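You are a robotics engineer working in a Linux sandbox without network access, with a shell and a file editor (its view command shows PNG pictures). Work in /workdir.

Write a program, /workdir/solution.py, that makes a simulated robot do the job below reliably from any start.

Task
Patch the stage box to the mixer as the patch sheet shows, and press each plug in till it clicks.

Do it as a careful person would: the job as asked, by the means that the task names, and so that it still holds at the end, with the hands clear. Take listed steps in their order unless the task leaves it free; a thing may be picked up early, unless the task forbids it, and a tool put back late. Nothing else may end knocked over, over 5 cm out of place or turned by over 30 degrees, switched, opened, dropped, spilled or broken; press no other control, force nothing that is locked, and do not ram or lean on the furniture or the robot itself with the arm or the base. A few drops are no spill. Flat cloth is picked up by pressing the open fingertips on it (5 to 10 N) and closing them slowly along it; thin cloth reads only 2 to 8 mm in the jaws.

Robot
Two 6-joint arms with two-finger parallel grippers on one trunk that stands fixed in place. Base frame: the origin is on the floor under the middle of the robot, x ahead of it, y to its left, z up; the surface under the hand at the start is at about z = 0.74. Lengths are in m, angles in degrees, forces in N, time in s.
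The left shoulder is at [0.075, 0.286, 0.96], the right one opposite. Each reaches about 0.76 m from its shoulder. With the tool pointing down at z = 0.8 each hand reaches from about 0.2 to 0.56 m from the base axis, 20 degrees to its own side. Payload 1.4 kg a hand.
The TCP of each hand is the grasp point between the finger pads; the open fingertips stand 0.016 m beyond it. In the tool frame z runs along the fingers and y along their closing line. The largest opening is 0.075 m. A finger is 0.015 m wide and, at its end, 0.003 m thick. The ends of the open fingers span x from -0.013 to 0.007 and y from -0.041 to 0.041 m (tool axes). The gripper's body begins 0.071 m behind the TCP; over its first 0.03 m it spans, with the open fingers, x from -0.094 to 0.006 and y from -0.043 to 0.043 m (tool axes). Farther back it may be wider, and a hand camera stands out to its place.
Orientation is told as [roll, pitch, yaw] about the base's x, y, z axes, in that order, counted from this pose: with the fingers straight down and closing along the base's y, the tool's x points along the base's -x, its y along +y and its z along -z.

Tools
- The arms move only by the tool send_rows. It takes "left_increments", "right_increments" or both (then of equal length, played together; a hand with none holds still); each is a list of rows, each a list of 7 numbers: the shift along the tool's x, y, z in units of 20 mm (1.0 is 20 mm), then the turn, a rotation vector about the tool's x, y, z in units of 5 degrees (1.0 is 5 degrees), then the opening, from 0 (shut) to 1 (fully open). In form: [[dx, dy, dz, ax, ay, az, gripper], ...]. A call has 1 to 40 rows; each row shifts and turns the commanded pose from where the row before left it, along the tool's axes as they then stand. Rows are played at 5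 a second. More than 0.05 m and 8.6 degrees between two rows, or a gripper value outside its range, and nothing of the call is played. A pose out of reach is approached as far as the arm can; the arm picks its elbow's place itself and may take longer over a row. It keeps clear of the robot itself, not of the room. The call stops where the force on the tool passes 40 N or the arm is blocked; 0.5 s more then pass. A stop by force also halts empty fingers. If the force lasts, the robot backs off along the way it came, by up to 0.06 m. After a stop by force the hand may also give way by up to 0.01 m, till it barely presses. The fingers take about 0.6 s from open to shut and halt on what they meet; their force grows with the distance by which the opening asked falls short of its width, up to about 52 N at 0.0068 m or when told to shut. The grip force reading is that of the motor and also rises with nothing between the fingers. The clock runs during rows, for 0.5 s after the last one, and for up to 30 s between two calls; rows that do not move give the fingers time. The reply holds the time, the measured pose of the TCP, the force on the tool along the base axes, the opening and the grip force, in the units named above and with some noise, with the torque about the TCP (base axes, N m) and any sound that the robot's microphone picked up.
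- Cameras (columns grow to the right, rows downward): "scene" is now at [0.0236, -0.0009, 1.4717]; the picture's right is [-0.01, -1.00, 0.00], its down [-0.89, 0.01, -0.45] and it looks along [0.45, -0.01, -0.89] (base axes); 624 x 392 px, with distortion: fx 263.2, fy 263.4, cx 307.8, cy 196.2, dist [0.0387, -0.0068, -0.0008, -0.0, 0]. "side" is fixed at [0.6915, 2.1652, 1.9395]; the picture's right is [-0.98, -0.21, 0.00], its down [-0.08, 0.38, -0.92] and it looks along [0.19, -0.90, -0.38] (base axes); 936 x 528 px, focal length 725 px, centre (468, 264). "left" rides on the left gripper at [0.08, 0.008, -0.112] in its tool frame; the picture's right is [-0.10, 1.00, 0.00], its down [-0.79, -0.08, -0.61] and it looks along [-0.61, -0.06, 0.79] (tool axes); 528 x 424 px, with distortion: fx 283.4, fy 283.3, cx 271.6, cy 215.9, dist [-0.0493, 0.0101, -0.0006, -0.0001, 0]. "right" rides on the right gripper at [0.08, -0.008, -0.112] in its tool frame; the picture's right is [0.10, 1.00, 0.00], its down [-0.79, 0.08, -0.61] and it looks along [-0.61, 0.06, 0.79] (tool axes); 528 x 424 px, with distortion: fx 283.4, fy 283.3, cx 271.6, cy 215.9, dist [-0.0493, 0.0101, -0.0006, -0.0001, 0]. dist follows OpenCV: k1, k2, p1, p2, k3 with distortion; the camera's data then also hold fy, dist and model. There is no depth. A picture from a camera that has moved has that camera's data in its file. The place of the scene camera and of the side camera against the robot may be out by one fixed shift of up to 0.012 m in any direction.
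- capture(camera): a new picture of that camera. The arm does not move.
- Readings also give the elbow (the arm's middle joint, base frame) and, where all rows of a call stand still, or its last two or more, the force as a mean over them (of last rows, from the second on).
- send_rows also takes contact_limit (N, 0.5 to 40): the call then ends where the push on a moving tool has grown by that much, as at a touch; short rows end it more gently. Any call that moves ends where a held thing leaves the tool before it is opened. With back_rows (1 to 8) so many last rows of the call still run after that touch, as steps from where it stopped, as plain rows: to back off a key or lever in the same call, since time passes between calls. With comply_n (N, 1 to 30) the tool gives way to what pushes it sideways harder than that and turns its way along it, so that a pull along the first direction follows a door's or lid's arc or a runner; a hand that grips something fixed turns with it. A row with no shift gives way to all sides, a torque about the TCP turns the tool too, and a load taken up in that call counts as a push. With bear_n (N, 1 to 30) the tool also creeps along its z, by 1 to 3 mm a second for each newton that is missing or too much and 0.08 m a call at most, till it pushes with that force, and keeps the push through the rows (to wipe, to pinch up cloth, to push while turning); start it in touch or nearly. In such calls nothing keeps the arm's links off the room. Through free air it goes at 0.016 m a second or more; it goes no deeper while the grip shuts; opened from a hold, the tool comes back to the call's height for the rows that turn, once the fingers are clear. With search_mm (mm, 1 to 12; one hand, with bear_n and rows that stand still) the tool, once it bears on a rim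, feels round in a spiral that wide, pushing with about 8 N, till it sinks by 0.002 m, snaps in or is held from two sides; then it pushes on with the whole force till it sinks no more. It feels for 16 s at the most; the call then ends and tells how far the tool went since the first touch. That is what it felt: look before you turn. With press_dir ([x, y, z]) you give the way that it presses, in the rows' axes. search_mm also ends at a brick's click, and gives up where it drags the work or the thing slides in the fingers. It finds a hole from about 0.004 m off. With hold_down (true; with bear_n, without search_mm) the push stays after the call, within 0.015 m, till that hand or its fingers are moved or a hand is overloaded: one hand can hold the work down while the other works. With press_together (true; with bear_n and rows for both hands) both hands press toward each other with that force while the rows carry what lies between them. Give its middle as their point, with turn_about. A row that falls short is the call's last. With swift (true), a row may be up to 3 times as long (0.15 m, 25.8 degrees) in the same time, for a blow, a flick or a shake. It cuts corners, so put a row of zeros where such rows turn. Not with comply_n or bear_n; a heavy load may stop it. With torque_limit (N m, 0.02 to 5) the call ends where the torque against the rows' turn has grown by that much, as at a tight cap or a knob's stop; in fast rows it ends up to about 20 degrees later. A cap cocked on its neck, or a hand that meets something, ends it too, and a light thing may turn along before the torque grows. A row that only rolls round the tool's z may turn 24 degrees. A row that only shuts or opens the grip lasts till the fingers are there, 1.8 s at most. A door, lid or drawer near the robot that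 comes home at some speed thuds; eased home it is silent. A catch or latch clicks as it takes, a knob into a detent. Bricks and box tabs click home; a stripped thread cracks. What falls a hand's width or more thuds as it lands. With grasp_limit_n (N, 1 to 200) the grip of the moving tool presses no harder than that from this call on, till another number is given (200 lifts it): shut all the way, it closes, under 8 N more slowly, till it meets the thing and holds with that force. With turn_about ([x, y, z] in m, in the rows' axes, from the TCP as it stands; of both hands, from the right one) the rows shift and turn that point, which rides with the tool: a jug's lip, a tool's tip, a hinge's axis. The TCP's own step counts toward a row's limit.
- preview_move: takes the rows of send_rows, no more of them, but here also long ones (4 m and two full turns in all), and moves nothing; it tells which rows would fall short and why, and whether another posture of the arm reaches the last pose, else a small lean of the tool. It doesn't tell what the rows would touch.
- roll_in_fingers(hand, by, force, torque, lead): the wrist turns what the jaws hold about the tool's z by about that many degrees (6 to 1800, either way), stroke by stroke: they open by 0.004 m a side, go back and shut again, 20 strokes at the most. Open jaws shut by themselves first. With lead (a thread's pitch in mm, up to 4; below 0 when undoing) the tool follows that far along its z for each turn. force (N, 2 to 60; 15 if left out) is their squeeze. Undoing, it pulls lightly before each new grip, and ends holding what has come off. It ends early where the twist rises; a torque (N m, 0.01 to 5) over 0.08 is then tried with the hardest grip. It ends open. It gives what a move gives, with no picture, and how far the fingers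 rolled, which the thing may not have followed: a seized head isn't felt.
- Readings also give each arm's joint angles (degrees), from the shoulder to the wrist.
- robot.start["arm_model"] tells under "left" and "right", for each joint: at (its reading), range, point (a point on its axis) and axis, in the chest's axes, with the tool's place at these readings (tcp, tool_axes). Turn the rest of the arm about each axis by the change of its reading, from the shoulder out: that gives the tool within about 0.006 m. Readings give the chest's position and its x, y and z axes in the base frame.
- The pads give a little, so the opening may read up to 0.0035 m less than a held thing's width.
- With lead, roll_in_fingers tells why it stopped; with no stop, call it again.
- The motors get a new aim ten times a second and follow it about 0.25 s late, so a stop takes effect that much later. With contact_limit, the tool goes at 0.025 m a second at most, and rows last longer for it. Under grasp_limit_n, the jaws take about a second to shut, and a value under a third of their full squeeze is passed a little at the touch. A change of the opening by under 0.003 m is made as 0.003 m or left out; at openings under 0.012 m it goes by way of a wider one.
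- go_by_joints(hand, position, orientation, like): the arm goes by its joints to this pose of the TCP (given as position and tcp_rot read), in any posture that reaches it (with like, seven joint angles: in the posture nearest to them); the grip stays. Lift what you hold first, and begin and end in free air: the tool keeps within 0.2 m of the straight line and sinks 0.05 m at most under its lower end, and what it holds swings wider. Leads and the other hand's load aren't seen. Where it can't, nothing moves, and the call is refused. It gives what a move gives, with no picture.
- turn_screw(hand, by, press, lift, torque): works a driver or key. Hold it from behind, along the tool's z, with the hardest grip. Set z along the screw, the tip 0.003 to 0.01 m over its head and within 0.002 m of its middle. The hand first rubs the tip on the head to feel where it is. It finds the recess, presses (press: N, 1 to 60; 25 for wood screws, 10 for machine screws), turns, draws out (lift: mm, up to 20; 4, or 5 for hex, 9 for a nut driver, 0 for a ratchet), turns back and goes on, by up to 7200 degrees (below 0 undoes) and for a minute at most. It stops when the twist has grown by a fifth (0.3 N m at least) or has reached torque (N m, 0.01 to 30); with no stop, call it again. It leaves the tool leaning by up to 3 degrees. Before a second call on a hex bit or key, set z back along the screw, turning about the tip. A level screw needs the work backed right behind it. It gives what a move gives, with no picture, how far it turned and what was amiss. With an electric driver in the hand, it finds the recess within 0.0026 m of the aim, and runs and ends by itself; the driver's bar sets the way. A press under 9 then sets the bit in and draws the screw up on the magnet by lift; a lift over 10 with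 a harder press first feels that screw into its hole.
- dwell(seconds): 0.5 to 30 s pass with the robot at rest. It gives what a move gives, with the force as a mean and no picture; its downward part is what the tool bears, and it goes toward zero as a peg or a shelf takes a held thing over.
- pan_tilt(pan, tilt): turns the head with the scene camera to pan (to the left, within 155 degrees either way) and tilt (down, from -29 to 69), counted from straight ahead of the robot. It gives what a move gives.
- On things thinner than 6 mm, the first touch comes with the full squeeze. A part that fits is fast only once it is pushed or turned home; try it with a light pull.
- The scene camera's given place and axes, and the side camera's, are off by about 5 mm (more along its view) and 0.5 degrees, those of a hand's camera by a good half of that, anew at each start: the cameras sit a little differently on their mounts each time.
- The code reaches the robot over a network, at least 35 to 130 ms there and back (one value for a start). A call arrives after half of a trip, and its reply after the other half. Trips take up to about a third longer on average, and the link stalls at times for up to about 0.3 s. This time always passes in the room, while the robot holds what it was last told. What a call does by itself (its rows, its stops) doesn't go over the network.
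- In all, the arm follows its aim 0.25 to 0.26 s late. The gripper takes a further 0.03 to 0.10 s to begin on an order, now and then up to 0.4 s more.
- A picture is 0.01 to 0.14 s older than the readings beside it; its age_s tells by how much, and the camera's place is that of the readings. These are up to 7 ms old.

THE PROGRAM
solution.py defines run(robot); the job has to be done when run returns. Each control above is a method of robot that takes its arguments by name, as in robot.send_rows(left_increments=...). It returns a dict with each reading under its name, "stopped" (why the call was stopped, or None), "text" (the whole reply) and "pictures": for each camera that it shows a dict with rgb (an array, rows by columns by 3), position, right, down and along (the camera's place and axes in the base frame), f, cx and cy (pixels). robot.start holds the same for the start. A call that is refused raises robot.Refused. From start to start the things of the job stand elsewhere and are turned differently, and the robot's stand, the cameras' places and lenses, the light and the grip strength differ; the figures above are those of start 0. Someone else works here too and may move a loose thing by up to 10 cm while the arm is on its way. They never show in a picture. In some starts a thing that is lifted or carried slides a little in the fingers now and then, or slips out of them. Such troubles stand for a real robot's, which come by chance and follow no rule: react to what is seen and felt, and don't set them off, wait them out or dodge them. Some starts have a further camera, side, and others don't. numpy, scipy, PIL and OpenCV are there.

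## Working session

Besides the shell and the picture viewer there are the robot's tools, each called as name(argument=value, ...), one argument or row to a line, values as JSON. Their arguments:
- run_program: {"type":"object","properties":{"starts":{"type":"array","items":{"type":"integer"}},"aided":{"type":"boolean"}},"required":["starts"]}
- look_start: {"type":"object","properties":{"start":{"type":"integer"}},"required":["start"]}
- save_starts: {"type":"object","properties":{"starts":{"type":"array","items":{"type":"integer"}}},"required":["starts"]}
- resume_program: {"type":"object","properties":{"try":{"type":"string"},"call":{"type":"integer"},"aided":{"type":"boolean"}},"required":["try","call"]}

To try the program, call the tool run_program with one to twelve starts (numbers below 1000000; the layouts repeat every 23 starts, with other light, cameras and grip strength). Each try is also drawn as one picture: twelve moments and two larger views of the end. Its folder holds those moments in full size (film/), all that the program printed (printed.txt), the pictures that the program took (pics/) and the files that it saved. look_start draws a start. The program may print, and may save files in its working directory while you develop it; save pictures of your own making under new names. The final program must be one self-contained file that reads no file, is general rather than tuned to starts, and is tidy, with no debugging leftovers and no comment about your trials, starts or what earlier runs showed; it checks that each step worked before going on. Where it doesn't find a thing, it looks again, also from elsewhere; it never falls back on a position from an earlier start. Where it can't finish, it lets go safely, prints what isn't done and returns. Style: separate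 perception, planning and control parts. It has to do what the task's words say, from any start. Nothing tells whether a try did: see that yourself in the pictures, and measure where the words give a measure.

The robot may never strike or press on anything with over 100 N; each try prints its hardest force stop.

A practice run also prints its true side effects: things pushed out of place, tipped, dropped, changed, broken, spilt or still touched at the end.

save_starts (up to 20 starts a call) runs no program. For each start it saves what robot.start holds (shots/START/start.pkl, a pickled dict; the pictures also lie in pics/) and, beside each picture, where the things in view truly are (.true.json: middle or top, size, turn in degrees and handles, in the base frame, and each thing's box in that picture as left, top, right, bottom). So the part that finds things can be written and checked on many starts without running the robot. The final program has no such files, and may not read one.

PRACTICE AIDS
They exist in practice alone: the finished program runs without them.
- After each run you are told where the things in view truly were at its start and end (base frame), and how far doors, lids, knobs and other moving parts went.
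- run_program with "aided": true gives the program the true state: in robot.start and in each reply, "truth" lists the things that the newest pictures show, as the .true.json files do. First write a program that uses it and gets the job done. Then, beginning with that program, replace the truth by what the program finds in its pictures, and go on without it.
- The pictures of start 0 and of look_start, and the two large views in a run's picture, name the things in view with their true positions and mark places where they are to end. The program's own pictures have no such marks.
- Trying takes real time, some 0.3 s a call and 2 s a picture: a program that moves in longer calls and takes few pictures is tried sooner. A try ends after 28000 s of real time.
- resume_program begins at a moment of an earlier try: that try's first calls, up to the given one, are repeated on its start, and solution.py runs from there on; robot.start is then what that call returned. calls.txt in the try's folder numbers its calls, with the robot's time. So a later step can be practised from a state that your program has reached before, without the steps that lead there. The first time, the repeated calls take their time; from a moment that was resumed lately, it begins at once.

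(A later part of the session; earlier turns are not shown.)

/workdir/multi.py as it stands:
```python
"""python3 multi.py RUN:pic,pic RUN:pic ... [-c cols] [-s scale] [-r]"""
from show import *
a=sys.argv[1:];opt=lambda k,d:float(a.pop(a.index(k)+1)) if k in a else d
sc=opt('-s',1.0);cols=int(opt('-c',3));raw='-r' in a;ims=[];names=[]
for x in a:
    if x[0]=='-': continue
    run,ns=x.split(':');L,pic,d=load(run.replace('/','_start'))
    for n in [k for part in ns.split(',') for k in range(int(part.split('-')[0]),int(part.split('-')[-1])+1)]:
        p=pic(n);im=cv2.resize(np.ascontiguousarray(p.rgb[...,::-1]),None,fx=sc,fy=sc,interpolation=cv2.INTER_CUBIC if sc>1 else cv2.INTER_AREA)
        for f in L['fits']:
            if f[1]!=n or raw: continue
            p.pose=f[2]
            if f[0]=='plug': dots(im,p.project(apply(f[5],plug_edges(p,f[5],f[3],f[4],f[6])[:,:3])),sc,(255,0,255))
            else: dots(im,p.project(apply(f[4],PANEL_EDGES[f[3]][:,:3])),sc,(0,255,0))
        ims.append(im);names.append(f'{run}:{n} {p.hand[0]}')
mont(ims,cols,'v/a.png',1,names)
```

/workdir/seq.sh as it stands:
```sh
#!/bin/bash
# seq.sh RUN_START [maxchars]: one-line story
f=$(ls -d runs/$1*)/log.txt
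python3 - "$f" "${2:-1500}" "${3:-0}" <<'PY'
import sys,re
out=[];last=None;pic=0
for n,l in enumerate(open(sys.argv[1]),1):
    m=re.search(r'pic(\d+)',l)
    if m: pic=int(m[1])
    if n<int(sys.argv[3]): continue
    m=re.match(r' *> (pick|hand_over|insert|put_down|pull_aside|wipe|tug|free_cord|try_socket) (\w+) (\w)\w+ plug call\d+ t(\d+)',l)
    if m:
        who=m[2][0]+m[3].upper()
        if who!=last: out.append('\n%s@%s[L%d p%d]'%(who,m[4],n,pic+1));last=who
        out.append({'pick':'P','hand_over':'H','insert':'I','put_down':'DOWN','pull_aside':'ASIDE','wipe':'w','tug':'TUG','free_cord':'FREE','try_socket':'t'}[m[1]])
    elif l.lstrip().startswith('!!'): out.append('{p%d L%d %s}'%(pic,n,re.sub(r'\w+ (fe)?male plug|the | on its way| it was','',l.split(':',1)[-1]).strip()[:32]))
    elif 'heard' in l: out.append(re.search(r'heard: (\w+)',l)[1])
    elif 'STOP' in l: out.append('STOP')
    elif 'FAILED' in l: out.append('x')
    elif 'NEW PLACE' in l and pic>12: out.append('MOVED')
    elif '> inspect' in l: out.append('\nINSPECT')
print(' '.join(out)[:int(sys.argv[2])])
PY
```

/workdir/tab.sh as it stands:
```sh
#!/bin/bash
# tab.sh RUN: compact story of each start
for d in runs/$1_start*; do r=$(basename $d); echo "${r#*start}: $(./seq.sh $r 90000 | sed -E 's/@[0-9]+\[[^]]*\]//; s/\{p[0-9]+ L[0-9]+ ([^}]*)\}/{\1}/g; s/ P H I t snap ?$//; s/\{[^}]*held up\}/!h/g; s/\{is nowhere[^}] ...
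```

```bash
cd /workdir && sed -n 400,770p src/80_job.py
```

```text
            seen = self.refit(plug, picture, (give * MM, MM, give * MM), (2 * DEG, 2.4 * give * DEG, 10 * DEG), pinch, at_socket)
            if seen is not None:
                break
        self.held, self.held_in_sight = inverse(plug.pose) @ picture.tool, seen is not None
        return picture

    def close_in(self, plug, hand, planned, grasp, seen):
        """From the backed-off pose, takes the open fingers round a plug, with its roll as planned, and shuts them. The
        hand looks once more on the way, and must have seen the plug at least once."""
        self.arms.settle(hand, unrolled(plug.pose, planned) @ grasp @ shift(z=-22 * MM), 2 * MM, tries=2)
        if self.refit(plug, self.arms.picture(hand), (2 if seen else 4) * MM, (2 * DEG, 2 * DEG, 10 * DEG)) is None and not seen:
            raise Trouble(f"the {hand} hand does not see the {plug}")
        self.arms.settle(hand, unrolled(plug.pose, planned) @ grasp, 1.2 * MM, tries=3)
        self.arms.grip(hand, 0)

    def let_go(self, hand):
        if hand == self.hand:
            self.hand = self.held = None
        shut_on = self.arms.opening(hand) if self.arms.grips[hand] == 0 else 0
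        self.arms.grip(hand, max(self.arms.grips[hand], np.clip(shut_on + 13 * MM, LEAVING_OPENING, FULL_OPENING)))
        self.arms.move(hand, self.arms.tool(hand) @ shift(z=-BACK_OFF))

    def pull_aside(self, plug, hand, way):
        """Lifts a plug by its pinched cord and lays it down again, nose first, a level shift away."""
        start, tail = self.arms.tool(hand), unit(plug.pose[:3, 2] * (1, 1, 0))
        down = way + (self.calibration.table() + PLUG_RADIUS + 5 * MM - apply(plug.pose, TAIL * Z)[2]) * Z
        high = (self.calibration.table() + 0.13 - start[2, 3]) * Z
        for offset in (high, high + way - 0.05 * tail, down + 0.06 * Z - 0.05 * tail, down):
            self.arms.move(hand, frame(position=offset) @ start)
        plug.pose = frame(position=down) @ plug.pose
        self.let_go(hand)

    def stretch(self, plug, way, **options):
        """Shifts the held plug as far along a way as a seated other end lets it. Returns whether it got there."""
        tool, shares = self.arms.tool(self.hand), np.linspace(1, 0, 21)
        tails = apply(self.in_hand(), TAIL * Z) + shares[:, None] * way
        free = (np.linalg.norm(tails - self.leash.point, axis=1) < self.leash.length) | (plug.partner not in self.room.seated)
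        return self.arms.move(self.hand, frame(position=(shares * free).max() * way) @ tool, stride=2, **options)

    def tug(self, plug):
        """Draws the held plug outward, harder than usual, to free a cord that is caught under a panel's edge."""
        mixer = self.calibration.panel("mixer")
        now, picked = apply(inverse(mixer), np.array([self.arms.tool(self.hand)[:3, 3], self.picked_at]))
        goal = np.array([picked[0] - 0.05, np.sign(picked[1]) * max(0.3, abs(picked[1]) + 0.05), max(now[2], 0.01)])
        self.stretch(plug, mixer[:3, :3] @ (goal - now), leeway=0.06)

    def free_cord(self, plug):
        """Tries in turn to lift the held plug's cord off what it has caught on, to tug it free, and to turn the hand
        out of a cord."""
        plug.hold_ups += 1
        toward_catch = 0.06 * unit(self.arms.lags[self.hand][0]) * (1, 1, 0)
        self.park(OTHER[self.hand])
        rise = self.calibration.table() + 0.33 - self.arms.tool(self.hand)[2, 3]
        if plug.hold_ups % 3 == 1:
            self.stretch(plug, toward_catch + rise * Z, leeway=0.025)
        elif plug.hold_ups % 3 == 2:
            self.tug(plug)
        else:
            self.give_way(self.hand)

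    def pick(self, plug):
        self.locate(plug)
        if plug in self.room.seated:
            return
        planner, neighbours = self.planner(plug), self.neighbours(plug)
        options = planner.picks(plug.pose, neighbours, plug.failed_grasps)
        if not options:
            raise Trouble(f"no hand can take the {plug} where it lies")
        _, hand, grasp, opening = options[0]
        self.park(OTHER[hand])
        self.travel_to(hand, plug.pose @ grasp @ shift(z=-BACK_OFF), opening)
        plug.failed_grasps.append(grasp)
        pose = plug.pose
        seen = self.refit(plug, self.arms.picture(hand), 4 * MM, (4 * DEG, 4 * DEG, 15 * DEG))
        self.close_in(plug, hand, pose, grasp, seen is not None)
        if holds_cord(grasp):
            return self.pull_aside(plug, hand, planner.way_aside(plug.pose, neighbours))
        self.hand, self.held, self.picked_at = hand, inverse(plug.pose) @ self.arms.tool(hand), plug.middle()
        self.check_grip(plug)
        if not stands_in(pose, planner.socket) and not self.arms.move(hand, shift(z=0.06) @ self.arms.tool(hand)):
            self.tug(plug)
        self.study_grasp(plug)
        plug.failed_grasps.clear()
        if not stands_in(pose, planner.socket) and self.may_be_entwined(plug):
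            self.lift_clear(plug, planner)

    def may_be_entwined(self, plug):
        """Whether a lead that is not begun lies on the same side as the loose end of one that is."""
        return plug.partner not in self.room.seated and any(
            end.partner in self.room.seated and self.off_mixer(end) * self.off_mixer(plug) > 0 for end in self.loose_plugs())

    def lift_clear(self, plug, planner):
        """Lifts a whole lead till all other cords have slid off it, and lays its other end down again clear of them."""
        side, neighbours = np.sign(self.off_mixer(plug)), self.neighbours(plug, plug.partner)
        top = planner.hoist(self.hand, self.held, plug.pose, planner.landing_place(side, neighbours))
        if top is not None:
            self.travel(self.hand, top)
            cords = cord_points(self.arms.overview(), self.calibration.table())
            plug.partner.pose = planner.landing_place(side, neighbours, cords)
            for joints in planner.lowering(self.hand, self.held, self.in_hand(), plug.partner.pose):
                self.travel(self.hand, joints)
            plug.pose = self.in_hand()

    def put_down(self, plug):
        hand = self.hand
        pose = self.planner(plug).resting_place(hand, self.held, self.in_hand(), self.neighbours(plug))
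        self.travel_to(hand, shift(z=0.03) @ pose @ self.held)
        self.arms.move(hand, pose @ self.held)
        plug.pose = pose
        self.let_go(hand)

    def hand_over(self, plug, planner):
        giver, taker, near = self.hand, OTHER[self.hand], None
        for _ in range(4):
            grasp, near = planner.next_hand_over(giver, self.held, near)
            plug.failed_meetings = planner.failed_meetings + [near]
            self.park(taker)
            self.travel_to(giver, near @ self.held)
            self.study_grasp(plug)
            self.travel_to(taker, unrolled(plug.pose, near) @ grasp @ shift(z=-BACK_OFF), TAKING_OPENING)
            seen = self.refit(plug, self.arms.picture(taker), 5 * MM, (3 * DEG, 3 * DEG, 15 * DEG))
            if seen is not None:
                self.held = inverse(plug.pose) @ seen @ self.held
            pose = unrolled(plug.pose, near)
            roll = inverse(pose) @ plug.pose
            if planner.cost_to_go(taker, inverse(roll) @ grasp) < planner.cost_to_go(taker, grasp) + 0.8:
                break
            near = near @ roll
        self.close_in(plug, taker, pose, grasp, seen is not None)
        if not self.arms.holds_plug(taker):
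            raise Trouble(f"the {taker} hand missed the {plug}")
        self.hand, self.held = taker, inverse(plug.pose) @ self.arms.tool(taker)
        plug.failed_meetings.pop()
        self.let_go(giver)
        self.travel(giver, PARKING[giver], stride=2)
        self.study_grasp(plug)

    # ---- plugging in

    def sight_socket(self, plug):
        """Sees the held plug and its socket in one picture. Returns the socket's pose and where the nose's tip is in it.
        While cords hide the panel for a few pictures, its last good fit stands in."""
        picture = self.study_grasp(plug, at_socket=True)
        tip, panel = apply(plug.pose, -NOSE_LENGTH[plug.kind] * Z), self.calibration.panel(plug.panel)
        fit = fit_panel(picture, plug.panel, panel, 3.5 * MM, 0.7 * DEG)
        if fit.share < 0.8 and stands_in(plug.pose, socket_pose(panel, plug.index)):
            under_tip = frame(position=tip + 2 * MM * Z - socket_pose(panel, plug.index)[:3, 3]) @ panel
            fit = max(fit, fit_panel(picture, plug.panel, under_tip, 3.5 * MM, 1.5 * DEG), key=lambda fit: fit.merit)
        self.panel_fits.append(fit)
        checked = plug.panel in self.checked_panels
        good = [fit for fit in self.panel_fits[-5:] if fit.share > (0.3 if checked else 0.45) and fit.count > 25]
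        if not good or not checked and len(self.panel_fits) == 1 and off_by_a_socket(picture, plug.panel, fit):
            raise PanelMoved(f"the {plug.panel} is not where it was")
        socket = socket_pose(good[-1].pose, plug.index)
        return socket, apply(inverse(socket), tip)

    def hover(self, plug, socket, height):
        back, nose = inverse(self.held), NOSE_LENGTH[plug.kind]
        if separation(socket, self.in_hand())[1] > 25 * DEG:
            raise Trouble(f"the {plug} has turned in the fingers")
        self.arms.settle(self.hand, socket @ shift(z=nose + height) @ self.held, 0.7 * MM, apply(back, -nose * Z), back[:3, 2], 7)

    def line_up(self, plug, aside, detour):
        """Brings the nose just over its socket, or a little aside. By a detour it comes in low, to push away a cord that
        lies there. Returns the pose of the place that it is over."""
        self.hover(plug, self.sight_socket(plug)[0], 8 * MM)
        socket = self.sight_socket(plug)[0]
        for height in () if detour is None else (8 * MM, 2 * MM):
            self.arms.move(self.hand, socket @ shift(*detour) @ shift(z=NOSE_LENGTH[plug.kind] + height) @ self.held, 0.3)
        for _ in range(3):
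            self.hover(plug, socket @ shift(*aside), 2.3 * MM)
            socket, tip = self.sight_socket(plug)
            if np.linalg.norm(tip[:2] - aside) < 1.3 * MM:
                break
        return socket @ shift(*aside)

    def press(self, plug, socket, held, depth, force):
        """Presses the plug along its socket. Returns whether the hand has stayed over it, as far as the arm's give allows."""
        nose = NOSE_LENGTH[plug.kind]
        pose, tip = socket @ shift(z=nose - depth) @ held, apply(inverse(held), -nose * Z)
        self.arms.push(self.hand, self.room.pushing_aim(self.hand, pose, tip, -force * Z)[0])
        astray = step_between(socket, self.arms.tool(self.hand) @ inverse(held))
        return np.linalg.norm(astray[:2]) < (5 + 0.35 * force) * MM and np.linalg.norm(astray[3:]) < (6 + 0.15 * force) * DEG

    def drive_home(self, plug, socket, held):
        """Presses ever harder on a plug whose nose has entered, till it clicks. Returns whether it is home."""
        nose = NOSE_LENGTH[plug.kind]
        for _ in range(3):
            for force in range(10, 41, 4):
                if self.arms.clicked or not self.press(plug, socket, held, nose, force):
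                    break
            self.arms.relax(self.hand)
            self.press(plug, socket, held, nose, 0)
            if self.arms.clicked:
                return True
            (socket, tip), held = self.sight_socket(plug), self.held
            if force > 30 and self.held_in_sight and np.linalg.norm(tip + (HOME_DEPTH[plug.kind] + MM) * Z) < 3 * MM:
                return True
            if tip[2] > -4 * MM or np.linalg.norm(tip[:2]) > 5 * MM:
                break
        return False

    def try_socket(self, plug, aside, detour):
        """Feels with light presses whether the nose enters, and if so drives it home. Returns whether it is home."""
        socket = self.line_up(plug, aside, detour)
        nose, held, depths = NOSE_LENGTH[plug.kind], self.held, []
        self.arms.move(self.hand, socket @ shift(z=nose - 1.5 * MM) @ held, 0.1)
        for force in (3, 8):
            self.press(plug, socket, held, 2 * MM, force)
            depths += [] if self.arms.clicked else [-self.sight_socket(plug)[1][2]]
        if self.arms.clicked or depths[1] > np.clip(depths[0] + 0.8 * MM, 0.5 * MM, 2.5 * MM):
            if self.drive_home(plug, socket, held):
                return True
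        self.press(plug, socket, held, 0, 0)
        self.arms.move(self.hand, socket @ shift(z=nose + 0.01) @ held, 0.3)
        return False

    def find_way_in(self, plug, planner):
        self.park(OTHER[self.hand])
        self.travel(self.hand, planner.upright_place(self.hand, self.held, plug.pose))
        self.study_grasp(plug)
        if planner.insertion_cost(self.hand, self.held) == np.inf:
            raise Trouble(f"the {plug} has turned in the fingers")
        self.travel_to(self.hand, plug.socket(self.calibration) @ shift(z=NOSE_LENGTH[plug.kind] + 0.02) @ self.held)
        if not any(self.try_socket(plug, aside * unit(self.held[:2, 2]), detour) for aside, detour in SOCKET_TRIES):
            raise Trouble(f"the {plug} does not go in")

    def insert(self, plug, planner):
        hand, socket = self.hand, plug.socket(self.calibration)
        self.arms.clicked, self.panel_fits = False, []
        try:
            if not (stands_in(plug.pose, socket) and self.drive_home(plug, self.sight_socket(plug)[0], self.held)):
                self.find_way_in(plug, planner)
        except Trouble as trouble:
            if self.arms.holds_plug(hand) and separation(self.in_hand(), socket)[0] < 0.03:
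                self.arms.move(hand, shift(z=0.03) @ self.arms.tool(hand), 0.3)
            if isinstance(trouble, PanelMoved):
                self.find_panel_again(plug.panel)
            raise
        self.room.seated.append(plug)
        self.checked_panels.clear()
        if plug.partner.pose is not None and plug.partner not in self.room.seated:
            plug.partner.pose = frame(position=self.leash.point - apply(plug.partner.pose, TAIL * Z)) @ plug.partner.pose
        self.let_go(hand)
        self.travel(hand, PARKING[hand], stride=1)

    # ---- the whole job

    def advance(self, plug):
        """Takes the next step toward a plug's socket."""
        if self.hand is None:
            return self.pick(plug)
        planner = self.planner(plug)
        cost_to_go = planner.cost_to_go(self.hand, self.held)
        if stands_in(plug.pose, planner.socket) or planner.insertion_cost(self.hand, self.held) < max(3.5, cost_to_go + 0.5):
            return self.insert(plug, planner)
        if cost_to_go < np.inf:
            return self.hand_over(plug, planner)
        self.put_down(plug)

    def recover(self, plug, trouble):
        """Draws back each hand that does not hold the plug, and frees the plug's cord if that has caught."""
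        if self.hand is not None:
            plug.pose = self.in_hand()
        for hand in HANDS:
            if hand != self.hand or not self.arms.holds_plug(hand):
                if self.arms.grips[hand] < FULL_OPENING and np.abs(self.arms.joints(hand) - PARKING[hand]).max() > 3 * DEG:
                    self.let_go(hand)
                    with suppress(Trouble):
                        self.travel(hand, PARKING[hand], stride=1)
        if isinstance(trouble, HeldUp) and trouble.hand == self.hand:
            with suppress(Trouble):
                self.free_cord(plug)

    def patch(self, plug):
        """Works on a plug till it is in, or till it lies on the table after some setbacks."""
        limit, in_hand = plug.setbacks + 3, 0
        for steps in range(40):
            if plug in self.room.seated or self.hand is None and (plug.setbacks >= limit or steps >= 12):
                return
            try:
                in_hand = 0 if self.hand is None else in_hand
                if self.hand and (in_hand % 4 == 3 or steps >= 16):
                    self.put_down(plug)
                else:
                    self.advance(plug)
            except Trouble as trouble:
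                print(f"{plug}: {trouble}")
                plug.setbacks, in_hand = plug.setbacks + 1, in_hand + 1
                self.recover(plug, trouble)
        raise Trouble(f"the {plug} can be neither plugged in nor put down")

    def off_mixer(self, plug):
        """How far to the left of the mixer's middle a plug's lead lies, as far as that is known."""
        ends = [end.middle() for end in (plug, plug.partner) if end.pose is not None and end not in self.room.seated]
        return apply(inverse(self.calibration.panel("mixer")), np.mean(ends, 0))[1] if ends else 0

    def crosses_row(self, female):
        """Whether a stage box plug's cord lies along most of the box for as long as its other end is loose."""
        return np.sign(self.off_mixer(female)) * SOCKET_Y[female.index] < -0.03

    def awkwardness(self, plug):
        """The sort key for what to do next. The stage box is filled first, while no plug stands before it and no slack
        lies on it, and no cord is drawn over a lead that is not begun. The mixer ends follow from the topmost cord down;
        only a cord that lies along the box is taken off it at once."""
        if plug.kind == "male":
            begun = plug.partner in self.room.seated
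            stage, rest = 0 if begun and self.crosses_row(plug.partner) else 2, [-self.room.seated.index(plug.partner) if begun else 1]
        else:
            others = [other for other in self.loose_plugs() if other.kind == "female" and other is not plug]
            in_the_way = sum(0 < self.off_mixer(other) * self.off_mixer(plug) < self.off_mixer(plug) ** 2 for other in others)
            under_slack = sum((other.index - plug.index) * (other.index - plug.partner.index) <= 0 for other in others)
            stage, rest = 1, [plug.pose is None, in_the_way, self.crosses_row(plug) * (1 + under_slack)]
        return plug.setbacks // 6, stage, plug.setbacks // 3, *rest

    def patch_all(self):
        for _ in range(6 * len(self.plugs)):
            waiting = [plug for plug in self.loose_plugs() if plug.setbacks < 12]
            if waiting:
                self.patch(min(waiting, key=self.awkwardness))
            if self.arms.popped:
                self.inspect()

    def inspect(self):
        """Looks at all plugs that were put in. Those that stand raised count as loose again, and so do those that are
        not to be seen after a plug was heard to pop out. Returns whether all are still home."""
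        unseen, self.arms.popped, amiss = np.inf if self.arms.popped else 0, False, []
        for name in PANELS:
            plugs = [plug for plug in self.room.seated if plug.panel == name]
            heights = self.look_into_sockets(plugs) if plugs else {}
            amiss += [plug for plug in plugs if heights.get(plug, unseen) > RAISED]
        for plug in amiss:
            print(f"{plug}: not home in its socket")
            self.room.seated.remove(plug)
        return not amiss

    def work(self):
        self.calibrate()
        self.read_sheet()
        self.survey()
        for _ in range(3):
            self.patch_all()
            if self.inspect():
                break

    def withdraw(self):
        """Lets go, low over the table, of what a hand may still hold, and takes both hands out of the way."""
        if self.hand is not None:
            tool = self.arms.tool(self.hand)
            drop = max(tool[2, 3] - self.room.ground(tool[:3, 3]) - 0.04, 0)
            self.arms.move(self.hand, shift(z=-drop) @ tool, contact_limit=15)
            self.let_go(self.hand)
        for hand in HANDS * 2:
            try:
                self.park(hand)
            except Trouble:
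                self.arms.move(hand, shift(z=0.05) @ self.arms.tool(hand))


def run(robot):
    job = Job(robot)
    for step in (job.work, job.withdraw):
        try:
            step()
        except Trouble as trouble:
            print(f"Given up: {trouble}")
    undone = [f"the {plug} is not in {plug.panel} socket {SOCKET_NAMES[plug.panel][plug.index]}" for plug in job.loose_plugs()]
    if undone or not job.plugs:
        print("Not done:", "; ".join(undone) or "no lead is patched")
    else:
        print("All leads are patched as the sheet shows.")
```

```bash
cd /workdir && python3 multi.py 040/94:29-34 -s 0.8 -c 3; sed -n 135,175p runs/040_start94/log.txt | cut -c1-200; sed -n 142,152p runs/040_start94/calls.txt | cut -c1-1200
```

```text
  sight_socket tip [0.9 0.4 2.3] tilt [-0.1  0.   0. ] F [-1.6  0.2 -0.4]
  press 3N [-15.2  12.5 -12.5   3.1   3.5  -0.1]
  pic37 left fit green female share 0.20 n9 sc-0.1 fr0.51 st1 [-1.   1.6  2.1  2.5  3.  27.6] BAD
  pic37 left fit green female share 0.22 n9 sc-0.1 fr0.53 st1 [-0.5  1.5  2.1  2.4  2.5 28.9] BAD
  study_grasp left R39 b50 f-31 w18.4
  pic37 stage box share 0.92 n161/174 [-1.4 -0.2  0.2 -0.  -0.   0.4]
  sight_socket tip [-14.4  14.1 -23.5] tilt [2.9 3.5 0. ] F [ 0.1  1.7 -0.4]
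  press 8N [-26.1  23.  -28.8   5.3   6.3  -0.2]
  pic38 left fit green female share 0.34 n8 sc-0.2 frnan st1 [ 4.1  0.2 -1.6 -1.2 -6.  18.7] BAD
  pic38 left fit green female share 0.23 n3 sc-0.7 frnan st1 [ 10.7   0.2  -4.2  -3.7 -14.7  24.7] BAD
  study_grasp left R39 b50 f-31 w18.4
  pic38 stage box share 0.93 n148/158 [-1.4  1.1 -1.2 -0.1  0.3  0.5]
  sight_socket tip [-25.9  23.8 -39. ] tilt [ 5.2  6.1 -0.1] F [ 3.4 -4.1  1.1]
  > drive_home green female plug call179 t242 cpu29
   press 10N [-26.9  21.8 -30.9   5.2   6.3  -0.3]
   press 0N [ -5.3   5.2 -12.8   1.1   1.4  -0.1]
   pic39 left fit green female share 0.24 n14 sc0.9 fr0.32 st1 [  1.9   1.4   1.   -4.7  -4.  -38.2] BAD
   pic39 left fit green female share 0.24 n17 sc-0.1 fr0.62 st1 [-17.2   7.2   1.3   6.9  15.3   9.2] BAD
   study_grasp left R39 b50 f-31 w18.4
   pic39 stage box share 0.92 n154/168 [-0.   0.5  0.5 -0.2 -0.2  0.3]
   sight_socket tip [ -5.4   5.7 -24.6] tilt [1.2 1.6 0.2] F [ 0.9  0.  -0.9]
  press 0N [-4.8  4.5 -2.1  0.9  1.2 -0.2]
  follow lag [-3.3  1.8 -9.8] F [ 0.4  0.2 -0.6]
 > try_socket green female plug call185 t249 cpu30
  pic40 left fit green female share 0.07 n3 sc0.5 fr1.36 st1 [ 7.1  0.4 -0.6 -1.3 -4.9 36.6] BAD
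  pic40 left fit green female share 0.15 n8 sc-0.2 fr1.51 st1 [ 4.  -0.4  0.6 -0.5 -2.1 22.9] BAD
  study_grasp left R39 b50 f-31 w18.4
  pic40 stage box share 0.94 n144/154 [-1.  -0.6  0.5 -0.2 -0.1  0.2]
  sight_socket tip [-3.7  4.7 -0.6] tilt [1.  1.3 0.3] F [ 0.4  0.2 -0.6]
  settle [ 0.6 -0.4  0.3  0.2 -0.2  0. ]
  pic41 left fit green female share 0.17 n7 sc-0.2 fr1.66 st1 [ 2.9  0.4  0.8 -0.4 -0.9 31.2] BAD
  pic41 left fit green female share 0.11 n5 sc-0.3 fr1.67 st1 [ 3.7 -0.1  0.7 -0.9 -1.4 31.5] BAD
  study_grasp left R39 b50 f-31 w18.4
  pic41 stage box share 0.93 n128/138 [-0.7 -0.3  0.4 -0.2 -0.1  0.3]
  sight_socket tip [-0.6 -0.6  7.3] tilt [-0.1 -0.1 -0.1] F [ 1.6 -0.9 -0.6]
  settle [-1.7  0.2 -0.4 -0.  -0.2 -0. ]
  pic42 left fit green female share 0.12 n5 sc-0.2 fr1.66 st1 [ 2.7  0.5  0.6 -0.3 -0.6 29.8] BAD
  pic42 left fit green female share 0.13 n5 sc-0.2 fr1.65 st1 [ 3.4  0.2  0.5 -0.5 -0.9 30.1] BAD
  study_grasp left R39 b50 f-31 w18.4
  pic42 stage box share 0.93 n134/144 [ 0.2  1.2  0.4 -0.2 -0.1  0.5]
  sight_socket tip [ 1.1 -2.3  3.7] tilt [-0.2 -0.1 -0.1] F [-0.1 -0.1 -1.2]
142 201.2 s capture
143 202.5 s send_rows
144 203.8 s send_rows
145 205.2 s send_rows
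146 206.6 s send_rows
147 208.4 s send_rows
148 212.3 s send_rows
149 213.1 s go_by_joints
150 214.8 s send_rows
151 214.8 s capture
152 217.1 s send_rows
```

View /workdir/v/a.png

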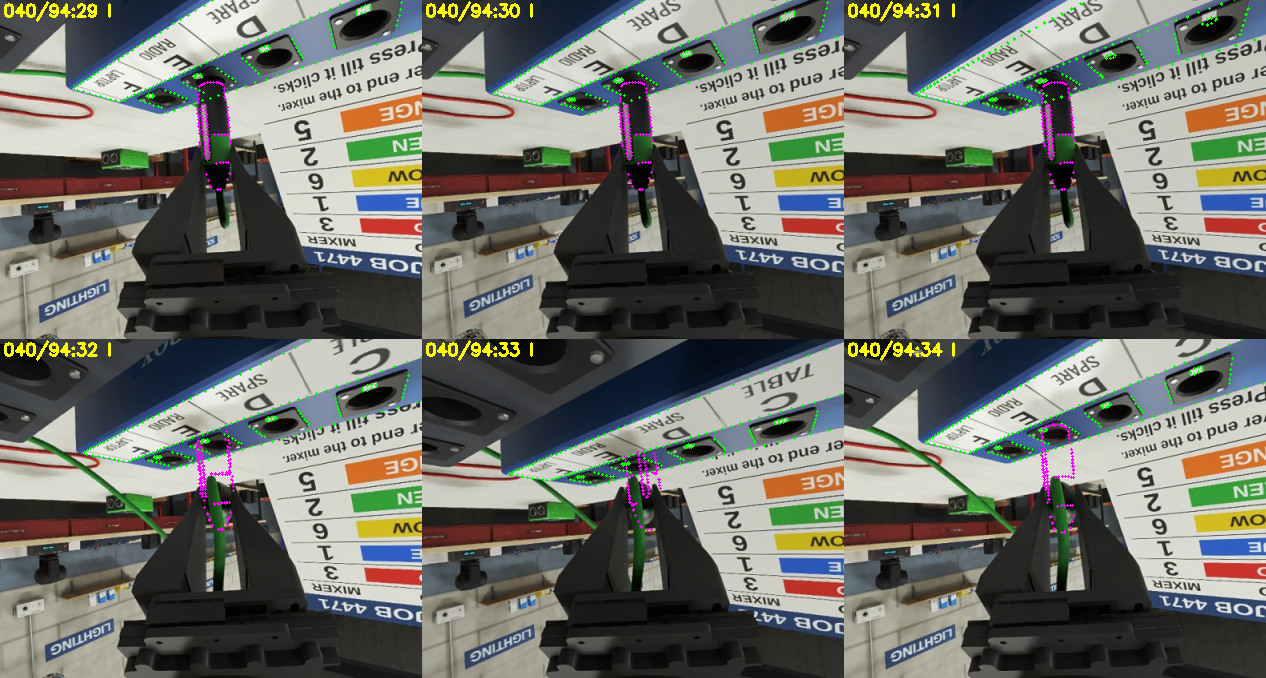

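```bash
cd /workdir && ./seq.sh 040_start94 2500; echo; ./seq.sh 040_start110 2500; echo; ./seq.sh 040_start131 2500; echo; ./tab.sh 040 44 16
```

```text
gF@117[L38 p18] P H I t STOP STOP t t t t t {p67 L343 does not go in} I t t t t t t {p107 L608 does not go in} I t t t t t t {p144 L854 does not go in} DOWN 
bF@700[L857 p145] P H I t snap 
oF@812[L917 p159] P STOP x {p161 L931 left hand did not get to its pla} P H H I t snap 
oM@1047[L1004 p180] P H I t snap 
yF@1184[L1065 p197] P H H I t snap 
rF@1384[L1136 p215] P H I t t snap x 
rM@1507[L1229 p234] P H I t snap 
gF@1639[L1290 p249] P H I t snap 
gM@1770[L1350 p263] P H H I t snap 
yM@1963[L1433 p285] P H H I t snap 
bM@2166[L1509 p305] P H I t snap 
INSPECT {p327 L1627 !! All leads are patched as shee} {p327 L1628 !! SEATED 10 oF1 gF3}


gF@143[L39 p21] P H H I t snap 
bF@317[L119 p42] P H H I t snap 
oF@479[L188 p60] P H I t snap 
oM@613[L254 p74] P H I t snap 
yF@740[L314 p90] P H I t snap 
rF@880[L377 p104] P H H I t snap 
rM@1124[L455 p123] P H I t snap 
yM@1267[L513 p137] P H {p143 L531 right hand missed} H {p146 L541 right hand missed} H I t snap 
bM@1451[L586 p157] P {p159 L601 is not in left hand} P H x x x H H I t t snap 
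gM@1782[L726 p189] P H I t t t STOP t STOP t t {p239 L1026 does not go in} I t t t STOP STOP t STOP t STOP t {p284 L1367 does not go in} I t STOP t t t t STOP t STOP {p321 L1647 does not go in} DOWN P H H H I t MOVED {p340 L1702 mixer is not where} I t {p346 L1734 !! TIME UP} {p346 L1735 !! SEATED 9 gM4 yM2 bM1}


gF@129[L38 p20] P H I t snap 
bF@240[L96 p34] P H I t snap 
oF@361[L172 p51] P I t snap 
oM@475[L223 p61] P H I t snap 
yF@597[L290 p78] P H I t STOP STOP t snap 
rF@806[L414 p100] P H I t snap 
rM@947[L478 p114] P H I t snap 
yM@1061[L534 p128] P H I t snap 
bM@1172[L592 p143] P H H H {p161 L642 right hand missed} H {p162 L648 right hand cannot reach its plac} H I t {p168 L672 is not in right hand} 
gM@1500[L674 p169] P H H I t x t {p190 L797 right hand did not get to its pl} I {p193 L847 no free way for right arm} I {p197 L885 has turned in fingers} DOWN 
bM@1775[L888 p198] P thud H {p212 L930 left hand missed} H I t snap 
gM@2012[L975 p223] P H {p231 L1001 left hand missed} x H {p232 L1009 left hand cannot reach its place} H I t snap 
INSPECT {p248 L1107 !! All leads are patched as shee} {p248 L1108 !! SEATED 10 gM5 bM4}

103:  gF:PHHIt. bF oF oM yF rF rM yM:PHItt. bM gM:PHHIt. IN:SPECT!?!? 
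107:  gF bF oF oM yF rF:PHItttt. rM:PHHHIt. yM:PHHIt. bM gM IN:SPECT!?!? 
110:  gF:PHHIt. bF:PHHIt. oF oM yF rF:PHHIt. rM yM:PH!mH!mHIt. bM:P!ePHxxxHHItt. gM:PHItttSTOPtSTOPtt!iItttSTOPSTOPtSTOPtSTOP 
123:  gF:PHHIt. bF:PHHIt. oF oM yF rF:PHItMOVED!wIt. rM yM bM gM:PHHIt. IN:SPECT!?!? 
124:  gF:PHHIt. bF oF:PSTOPxTUG!e oM yF rF rM yM:PSTOPxTUG!ePHHIt. bM gM IN:SPECT!?!? 
127:  gF:PHHIt. bF oF:PSTOPxTUG!e oM yF rF rM:PH!mHIt. yM bM gM:PHHIt. IN:SPECT!?!? 
131:  gF bF oF:PIt. oM yF:PHItSTOPSTOPt. rF rM yM bM:PHHH!mH!?HIt!e gM:PHHItxt!gI!?I!?DOWN bM:PthudH!mHIt. gM:PH!mxH!?HIt. IN:SPECT!?!? 
90:  gF:PHI!?HHIt. bF oF:PHItt. oM yF rF rM yM bM gM IN:SPECT!?!? 
92:  gF:PHHIt. bF oF:PHHItttt. oM yF:PHHIt. rF rM yM:PHItt. bM gM:PHHIt. IN:SPECT!?!? 
94:  gF:PHItSTOPSTOPttttt!iItttttt!iItttttt!iDOWN bF oF:PSTOPx!gPHHIt. oM yF:PHHIt. rF:PHItt.x rM gF gM:PHHIt. yM:PHHIt. bM IN:SPECT!?!? 
97:  gF:PHHIt. bF oF oM yF:PHIttt. rF rM yM bM:PSTOP!e gM IN:SPECT!?!? 
99:  gF:PHHIt. bF oF oM yF rF rM yM bM gM IN:SPECT!?!? 
```

```bash
cd /workdir && cat src/30_panels.py; sed -n 1,249p src/20_picture.py
```

```text
# ======================================================================================================================
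# Perception: the mixer and the stage box
# ======================================================================================================================
# A panel's frame lies in its top, in the middle of its row of sockets: z up, the white marks toward -x.

PANELS = ("mixer", "stage box")
SOCKET_NAMES = {"mixer": "123456", "stage box": "ABCDEF"}
SOCKET_PITCH = 44 * MM
SOCKET_Y = (2.5 - np.arange(6)) * SOCKET_PITCH
PANEL_HEIGHT, PANEL_HALF_WIDTH, FLANGE_HEIGHT = 52 * MM, 142 * MM, 0.9 * MM
PANEL_X = {"mixer": (-155 * MM, 25 * MM), "stage box": (-58 * MM, 25 * MM)}
PANEL_SOLIDS = {name: Solid(box_corners(PANEL_X[name], (-PANEL_HALF_WIDTH, PANEL_HALF_WIDTH), (-PANEL_HEIGHT, 0)))
                for name in PANELS}
NOMINAL_TABLE = 0.74


def behind_panels(panels, eyes, points, margin):
    """Which points are hidden by panels, given by their poses and grown by a margin."""
    return np.any([PANEL_SOLIDS[name].hides(apply(inverse(pose), eyes), apply(inverse(pose), points), margin)
                   for name, pose in panels.items()], 0)


def panel_edges(name):
    edges = Edges()
    for y in SOCKET_Y:
        edges.add_rectangle(np.array([-12.85 * MM, y, 1.6 * MM]), 2.25 * MM * X, 2.5 * MM * Y, 1.5 * MM)
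        if name == "mixer":
            edges.add_rectangle(np.array([-29.8 * MM, y, 0]), 8.5 * MM * X, 15 * MM * Y, 3 * MM)
            edges.add_circle(np.array([-51.8 * MM, y, 9.2 * MM]), 5.1 * MM, 10, mix=(1, -0.5, -0.5), weight=0.7)
            edges.add_circle(np.array([-76.8 * MM, y, 9.2 * MM]), 5.1 * MM, 10, mix=(-1, 0, 1), weight=0.7)
        else:
            for side in (-1, 1):
                corner = np.array([0, y + side * 13.6 * MM, FLANGE_HEIGHT])
                edges.add_line(corner - 13 * MM * X, corner + 13 * MM * X, 4 * MM, side * Y, mix=(-2, 0, 2), weight=0.7)
    if name == "stage box":
        edges.add_rectangle(np.array([-36.8 * MM, 0, 0]), 17 * MM * X, 138 * MM * Y, 4 * MM, mix=(0.7, 0.3, 0))
        edges.add_line((25 * MM, -0.135, 0), (25 * MM, 0.135, 0), 8 * MM, X, mix=(1, 0, 0), weight=0.3)
    return edges.table()


PANEL_EDGES = {name: panel_edges(name) for name in PANELS}


def panel_sketch(name, pitch):
    """A rough drawing of the far part of a panel's top, from x = 22 mm toward the robot."""
    scale = 4
    sketch = np.zeros((scale * (112 if name == "mixer" else 80), scale * 284, 3), np.float32)
    sketch[:] = (0.27, 0.27, 0.29) if name == "mixer" else (0.2, 0.35, 0.65)

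    def patch(x, y, length, width, colour):
        corners = [(round(scale * (142 - y + k * width / 2)), round(scale * (22 - x + k * length / 2))) for k in (-1, 1)]
        cv2.rectangle(sketch, *corners, colour, -1)

    if name == "stage box":
        patch(-37, 0, 34, 276, (0.9,) * 3)
    for y in SOCKET_Y / MM:
        patch(0, y, 31, 27, (0.2,) * 3)
        patch(0, y, 16, 16, (0.05,) * 3)
        patch(-13, y, 5, 5, (0.9,) * 3)
        if name == "mixer":
            patch(-30, y, 17, 30, (0.9,) * 3)
            patch(-30, y, 11, 8, (0.55,) * 3)
        else:
            patch(-31, y, 13, 10, (0.6,) * 3)
            patch(-47, y, 7, 22, (0.7,) * 3)
    return cv2.resize(sketch, None, fx=MM / scale / pitch, fy=MM / scale / pitch, interpolation=cv2.INTER_AREA)


def panel_candidates(picture, name, height, swing, count=4):
    """Poses, turned by up to `swing` either way, at which a panel's sketch matches the picture best."""
    pitch, x_range, y_range = 2.5 * MM, (-0.3, 0.27), (-0.45, 0.45)

    def detail(image):
        both = np.dstack([image.min(2), image[..., 2] - image[..., 0]])
        return both - cv2.GaussianBlur(both, (0, 0), 5)

    sketch = detail(panel_sketch(name, pitch))
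    found = []
    for yaw in np.arange(-swing, swing + DEG, 4 * DEG):
        for rise in (-0.012, 0, 0.012):
            plane = frame(turn(yaw * Z), (0.45, -0.05, height + rise))
            flat, seen = picture.flatten(plane, x_range, y_range, pitch, picture.tones)
            seen = cv2.erode(seen.astype(np.uint8), np.ones((7, 7), np.uint8))
            match = cv2.matchTemplate(detail(flat) * seen[..., None], sketch, cv2.TM_CCORR)
            for _ in range(2):
                _, value, _, (column, row) = cv2.minMaxLoc(match)
                cv2.circle(match, (column, row), 8, 0, -1)
                found.append((value, plane @ shift(x_range[1] - row * pitch - 22 * MM,
                                                   y_range[1] - column * pitch - PANEL_HALF_WIDTH)))
    best = []
    for _, pose in sorted(found, key=lambda item: -item[0]):
        if all(np.linalg.norm(pose[:2, 3] - other[:2, 3]) > 0.02 for other in best):
            best.append(pose)
    return best[:count]


def fit_panel(picture, name, pose, shift_spread, turn_spread):
    """Fits a panel near a pose that is known to within the given spreads."""
    def model(at):
        edges = PANEL_EDGES[name]
        points, on_knob = apply(at, edges[:, :3]), edges[:, 2] > 5 * MM
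        return edges[picture.shows(points, 2 * MM) & (on_knob | ~picture.under_cords(points))]

    reaches = (9, 6, 4, 3, 2, 2) if shift_spread > 3 * MM else (5, 3, 2, 2)
    return fit_pose(picture, model, pose, springs(shift_spread, turn_spread), reaches)


def find_panel(picture, name, height, swing=16 * DEG):
    """Finds a panel anywhere in a picture, or None where it cannot be told from one that is a socket farther along."""
    def best(poses, spread):
        return max((fit_panel(picture, name, pose, spread, 4 * DEG) for pose in poses), key=lambda fit: fit.merit)

    fit = best(panel_candidates(picture, name, height, swing), 0.02)
    for _ in range(3):
        rival = best([fit.pose @ shift(y=k * SOCKET_PITCH) for k in (-2, -1, 1, 2)], 3 * MM)
        if rival.merit < fit.merit - 8:
            return fit if fit.share > 0.6 and fit.count > 80 else None
        fit = max(fit, rival, key=lambda fit: fit.merit)
    return None


def off_by_a_socket(picture, name, fit):
    """Whether the panel fits the picture better one socket farther along."""
    return any(fit_panel(picture, name, fit.pose @ shift(y=k * SOCKET_PITCH), 2 * MM, 0.7 * DEG).merit > fit.merit + 12 for k in (-1, 1))


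def socket_pose(panel, index):
    """The pose of a plug that is home in a socket."""
    return panel @ shift(0, SOCKET_Y[index], FLANGE_HEIGHT)


# ======================================================================================================================
# Perception: pictures and edge fitting
# ======================================================================================================================

GRAY = np.ones(3) / 3
HUES = {"red": (-20, 12), "orange": (12, 35), "yellow": (35, 75), "green": (85, 165), "blue": (195, 250)}
COLOUR_MIXES = {"red": (1.2, -0.8, -0.4), "orange": (1.1, -0.2, -0.9), "yellow": (0.6, 0.6, -1.2),
                "green": (-1, 2, -1), "blue": (-1.1, -0.5, 1.6)}


class Picture:
    """One camera picture. `pose` is the camera's, `grippers` lists hand, tool pose and opening of each hand, and `panels`
    has the pose of each panel that is known."""

    def __init__(self, data):
        self.rgb = np.asarray(data["rgb"])[..., :3]
        self.height, self.width = self.rgb.shape[:2]
        self.focal = np.array([data["f"], data.get("fy", data["f"])], float)
        self.centre = np.array([data["cx"], data["cy"]], float)
        self.distortion = np.array(data.get("dist", np.zeros(5)), float)
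        u, _, v = np.linalg.svd(np.c_[data["right"], data["down"], data["along"]])
        self.pose = frame(u @ v, data["position"])
        self.grippers, self.panels = [], {}
        light = (self.rgb.astype(np.float32) / 255) ** 2.2
        self.light = cv2.GaussianBlur(light / self._white(light), (0, 0), 0.6)
        self.tones = np.minimum(self.light, 1.2) ** 0.45
        self._shades = {}

    @staticmethod
    def _white(light):
        """The colour of white. Most of any view is grey or white, so the median hue of what is not burnt out tells it."""
        pixels = light[::4, ::4].reshape(-1, 3)
        top = pixels.max(1)
        usable = pixels[(top > 0.02) & (top < 0.93)]
        if len(usable) < 50:
            return np.ones(3, np.float32)
        cast = np.median(usable / usable.mean(1, keepdims=True), 0)
        return (cast * max(np.percentile(top / cast.max(), 90), 0.2)).astype(np.float32)

    def shade(self, colour):
        """An image of how far each pixel has a lead's colour, with its brightness, its darkest channel, and whether it
        is on a cord of another colour. Blue cords are not told there, as the stage box is blue too."""
        if colour not in self._shades:
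            hue, saturation, value = cv2.split(cv2.cvtColor(self.tones, cv2.COLOR_RGB2HSV))
            vivid = np.clip((saturation - 0.28) / 0.2, 0, 1) * np.clip((value - 0.1) / 0.08, 0, 1)
            low, high = HUES[colour]
            foreign = (vivid > 0.7) & ((hue - low + 6) % 360 > high - low + 12) & ((hue + 20) % 360 < 185)
            foreign = cv2.dilate(cv2.erode(foreign.astype(np.float32), np.ones((3, 3))), np.ones((7, 7)))
            self._shades[colour] = np.dstack([vivid * ((hue - low) % 360 < high - low), value, self.tones.min(2), foreign])
        return self._shades[colour]

    def under_cords(self, points, own_colour="blue"):
        return self.sample(self.project(points), self.shade(own_colour))[..., 3] > 0.5

    def shows(self, points, margin=1.0 * MM):
        """Which points are in view and not behind a gripper."""
        seen = self.inside(self.project(points), 3)
        for hand, tool, opening in self.grippers:
            back = inverse(tool)
            seen &= ~gripper_hides(hand, opening, apply(back, self.pose[:3, 3]), apply(back, points), margin)
        return seen

    def off_ray(self, pixel, point):
        """How far a point is from the line of sight through a pixel."""
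        return np.linalg.norm(np.cross(point - self.pose[:3, 3], self.rays([pixel])[0]))

    def project(self, points):
        """Pixels of points of the base frame; far outside the picture for those not in front of the lens."""
        local = (points - self.pose[:3, 3]) @ self.pose[:3, :3]
        depth = np.maximum(local[..., 2], 1e-6)
        x, y = np.clip(local[..., 0] / depth, -2, 2), np.clip(local[..., 1] / depth, -2, 2)
        k1, k2, p1, p2, k3 = self.distortion
        r2 = x * x + y * y
        gain = 1 + r2 * (k1 + r2 * (k2 + r2 * k3))
        pixels = np.stack([x * gain + 2 * p1 * x * y + p2 * (r2 + 2 * x * x),
                           y * gain + p1 * (r2 + 2 * y * y) + 2 * p2 * x * y], -1) * self.focal + self.centre
        return np.where(((local[..., 2] > 0.01) & (r2 < 2.5))[..., None], pixels, -1000.0)

    def rays(self, pixels):
        """Unit directions in the base frame through pixels (n x 2)."""
        matrix = np.array([[self.focal[0], 0, self.centre[0]], [0, self.focal[1], self.centre[1]], [0, 0, 1]])
        flat = cv2.undistortPoints(np.asarray(pixels, float).reshape(-1, 1, 2), matrix, self.distortion)[:, 0]
        return unit(np.c_[flat, np.ones(len(flat))]) @ self.pose[:3, :3].T

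    def on_level(self, pixels, height):
        """Where the rays through pixels meet a level plane."""
        rays, eye = self.rays(pixels), self.pose[:3, 3]
        return eye + rays * ((height - eye[2]) / np.minimum(rays[:, 2], -1e-3))[:, None]

    def inside(self, pixels, margin=1):
        return ((pixels[..., 0] >= margin) & (pixels[..., 0] <= self.width - 1 - margin)
                & (pixels[..., 1] >= margin) & (pixels[..., 1] <= self.height - 1 - margin))

    def sample(self, pixels, image=None, method=cv2.INTER_LINEAR):
        image = self.light if image is None else image
        flat = pixels.reshape(-1, 2).astype(np.float32)
        width = min(len(flat), 4096)
        padded = np.resize(flat, (-(-len(flat) // width), width, 2))
        values = cv2.remap(image, padded, None, method).reshape((-1,) + image.shape[2:])
        return values[:len(flat)].reshape(pixels.shape[:-1] + image.shape[2:])

    def flatten(self, pose, x_range, y_range, pitch, image=None):
        """The plane z = 0 of a pose as an image, x upward and y to the left, and the mask of what is in view."""
        x = np.arange(x_range[1], x_range[0], -pitch) - pitch / 2
        y = np.arange(y_range[1], y_range[0], -pitch) - pitch / 2
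        pixels = self.project(pose[:3, 3] + x[:, None, None] * pose[:3, 0] + y[None, :, None] * pose[:3, 1])
        return self.sample(pixels, image), self.inside(pixels)


class Edges:
    """Points on the edges of a model: their tangent, the way to the brighter side, the colour mix in which that side
    is brighter, a weight, and whether either side may be the brighter one."""

    def __init__(self):
        self.parts = []

    def add(self, points, tangent, brighter, mix=GRAY, weight=1.0, either=False):
        points = np.atleast_2d(points)
        columns = [np.broadcast_to(np.asarray(c, float), points.shape) for c in (points, tangent, brighter, mix)]
        self.parts.append(np.hstack(columns + [np.broadcast_to([weight, either], (len(points), 2))]))

    def add_line(self, a, b, spacing, brighter, **more):
        a, b = np.asarray(a, float), np.asarray(b, float)
        count = max(1, round(np.linalg.norm(b - a) / spacing))
        self.add(a + ((np.arange(count) + 0.5) / count)[:, None] * (b - a), unit(b - a), brighter, **more)

    def add_rectangle(self, middle, along, across, spacing, bright=True, **more):
        """A rectangle of half sides `along` and `across`, brighter or darker than its surroundings."""
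        for out, side in ((along, across), (-along, across), (across, along), (-across, along)):
            short = side - 1.0 * MM * unit(side)
            self.add_line(middle + out - short, middle + out + short, spacing, unit(out) * (-1 if bright else 1), **more)

    def add_circle(self, middle, radius, count, bright=True, **more):
        out = ring(np.arange(count) * 2 * np.pi / count)
        self.add(middle + radius * out, np.cross(Z, out), -out if bright else out, **more)

    def table(self):
        return np.vstack(self.parts)


def ring(angles):
    return np.stack([np.cos(angles), np.sin(angles), np.zeros_like(angles)], -1)


def find_edges(picture, pose, edges, reach):
    """Looks for each model edge along its normal in the picture.

    Returns the normals, how far along them (in pixels) the edges were found, and weights (0: not found).
    """
    points = apply(pose, edges[:, :3])
    pixels = picture.project(points)
    tangent = unit(picture.project(points + 1e-4 * edges[:, 3:6] @ pose[:3, :3].T) - pixels)
    normal = np.c_[tangent[:, 1], -tangent[:, 0]]
    brighter = picture.project(points + 1e-4 * edges[:, 6:9] @ pose[:3, :3].T) - pixels
    normal *= np.where((brighter * normal).sum(1) < 0, -1, 1)[:, None]
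    offsets = np.arange(-reach - 1.5, reach + 1.51, 0.5)
    line = pixels[:, None] + offsets[:, None] * normal[:, None]
    light = sum(picture.sample(line + k * tangent[:, None], method=cv2.INTER_CUBIC) for k in (-0.7, 0.7)) / 2
    profile = (light * edges[:, None, 9:12]).sum(-1)
    slope, offsets = profile[:, 2:] - profile[:, :-2], offsets[1:-1]
    slope = np.where(edges[:, 13:14] > 0, np.abs(slope), slope)
    contrast = slope / np.sqrt(np.maximum(light.max(-1)[:, 1:-1], 0) + 0.02)
    peak = (slope[:, 1:-1] >= slope[:, :-2]) & (slope[:, 1:-1] > slope[:, 2:])
    merit = peak * np.minimum(contrast[:, 1:-1], 0.25) * np.exp(-(offsets[1:-1] / reach) ** 2)
    rows, best = np.arange(len(edges)), merit.argmax(1) + 1
    before, at, after = (slope[rows, best + k] for k in (-1, 0, 1))
    found = offsets[best] + 0.25 * (before - after) / np.minimum(before - 2 * at + after, -1e-9)
    weight = np.clip((contrast[rows, best] - 0.02) / 0.08, 0, 1) * (merit.max(1) > 0)
    return normal, found, weight * edges[:, 12] * picture.inside(pixels, reach + 2)


class Fit:
    """A fitted pose, its information matrix (for a shift and a turn in its own axes), and how many of the model's
    edges in view were found."""

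    def __init__(self, pose, information, count, expected):
        self.pose, self.information, self.count, self.expected = pose, information, count, expected
        self.share = count / max(expected, 1)
        self.merit = count - 0.6 * (expected - count)

    def covariance(self):
        return np.linalg.inv(self.information + np.diag([1.0] * 3 + [0.1] * 3))


def fit_pose(picture, model, pose, stiffness, reaches, prior=None):
    """Fits the pose of a model to its edges in a picture.

    `model(pose)` gives the edges to look for. The pose is drawn toward `prior` (else toward where it starts) with the
    information matrix `stiffness`. Bright areas spread a little in a picture, which is fitted too.
    """
    prior = pose if prior is None else prior
    usual_spread = spread = 0.1
    for reach in reaches:
        edges = model(pose)
        if len(edges) < 12:
            return Fit(pose, np.zeros((6, 6)), 0.0, 0.0)
        normal, found, weight = find_edges(picture, pose, edges, reach)
        target = picture.project(apply(pose, edges[:, :3])) + found[:, None] * normal
        signed = 1.0 * (edges[:, 13] == 0)
        for _ in range(3):
            points = apply(pose, edges[:, :3])
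            pixels = picture.project(points + 1e-5 * np.r_[np.zeros((1, 3)), pose[:3, :3].T][:, None])
            error = ((pixels[0] - target) * normal).sum(1) - spread * signed
            slope = ((pixels[1:] - pixels[0]) * normal).sum(2).T / 1e-5
            jacobian = np.c_[slope, np.cross(edges[:, :3], slope), -signed]
            trust = weight / (1 + (error / (0.15 + 0.15 * reach)) ** 2) / 0.4 ** 2
            data = jacobian.T @ (jacobian * trust[:, None]) + np.diag([0] * 6 + [0.15 ** -2])
            pull = jacobian.T @ (error * trust) + np.r_[stiffness @ step_between(prior, pose),
                                                        (spread - usual_spread) * 0.15 ** -2]
            step = -np.linalg.solve(data + np.pad(stiffness, (0, 1)), pull)
            pose, spread = pose @ step_pose(step[:6]), spread + step[6]
    matched = edges[(weight > 0.2 * edges[:, 12]) & (np.abs(error) < 0.9), 12].sum()
    return Fit(pose, data[:6, :6] - np.outer(data[6, :6], data[6, :6]) / data[6, 6], matched, edges[:, 12].sum())


def springs(shifts, turns, about=np.eye(4)):
    """Information matrix of a pose known to within these shifts and turns along the axes of `about`, a frame given in
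    the pose's own frame."""
    back = about[:3, :3].T
    carry = np.zeros((6, 6))
    carry[:3, :3] = carry[3:, 3:] = back
    carry[:3, 3:] = back @ np.cross(np.eye(3), about[:3, 3]).T
    spreads = np.r_[np.broadcast_to(shifts, 3), np.broadcast_to(turns, 3)]
    return carry.T @ np.diag(spreads ** -2.0) @ carry


def finger_edges():
    """The outline of the fully open fingers as the hand's own camera sees it."""
    edges = Edges()
    for side in (-1, 1):
        end, tip, kink, shoulder, back, root = (np.array([
            (7, 1, 14.5), (7, 2.5, 16), (7, 7.5, -12.3), (7, 21.8, -46.5), (-18.6, 0, -1), (-45, 1.8, -30.4)
        ]) * MM + FULL_OPENING / 2 * Y) * (1, side, 1)
        edges.add(end, Y, Z, weight=3)
        for a, b, outward in ((tip, kink, 1), (kink, shoulder, 1), (back, root, -1)):
            edges.add_line(a + 0.1 * (b - a), b - 0.1 * (b - a), 3 * MM, outward * side * Y)
    return edges.table()


def fit_mount(hand, pictures):
    """Fits the camera's pose on its gripper to the open fingers, in the mean of some pictures."""
    mean = copy(pictures[0])
    mean.light, mean.pose = np.mean([picture.light for picture in pictures], 0), CAMERA_MOUNT[hand]
    edges, stiffness = finger_edges(), springs(5 * MM, 0.25 * DEG, mean.pose)
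    starts = mean.pose @ frame(position=box_corners(*[(-4 * MM, 4 * MM)] * 3)) @ inverse(mean.pose)
    return max((fit_pose(mean, lambda _: edges, start, stiffness, (12, 8, 5, 3, 2, 2), np.eye(4)) for start in starts),
               key=lambda fit: fit.count)
```

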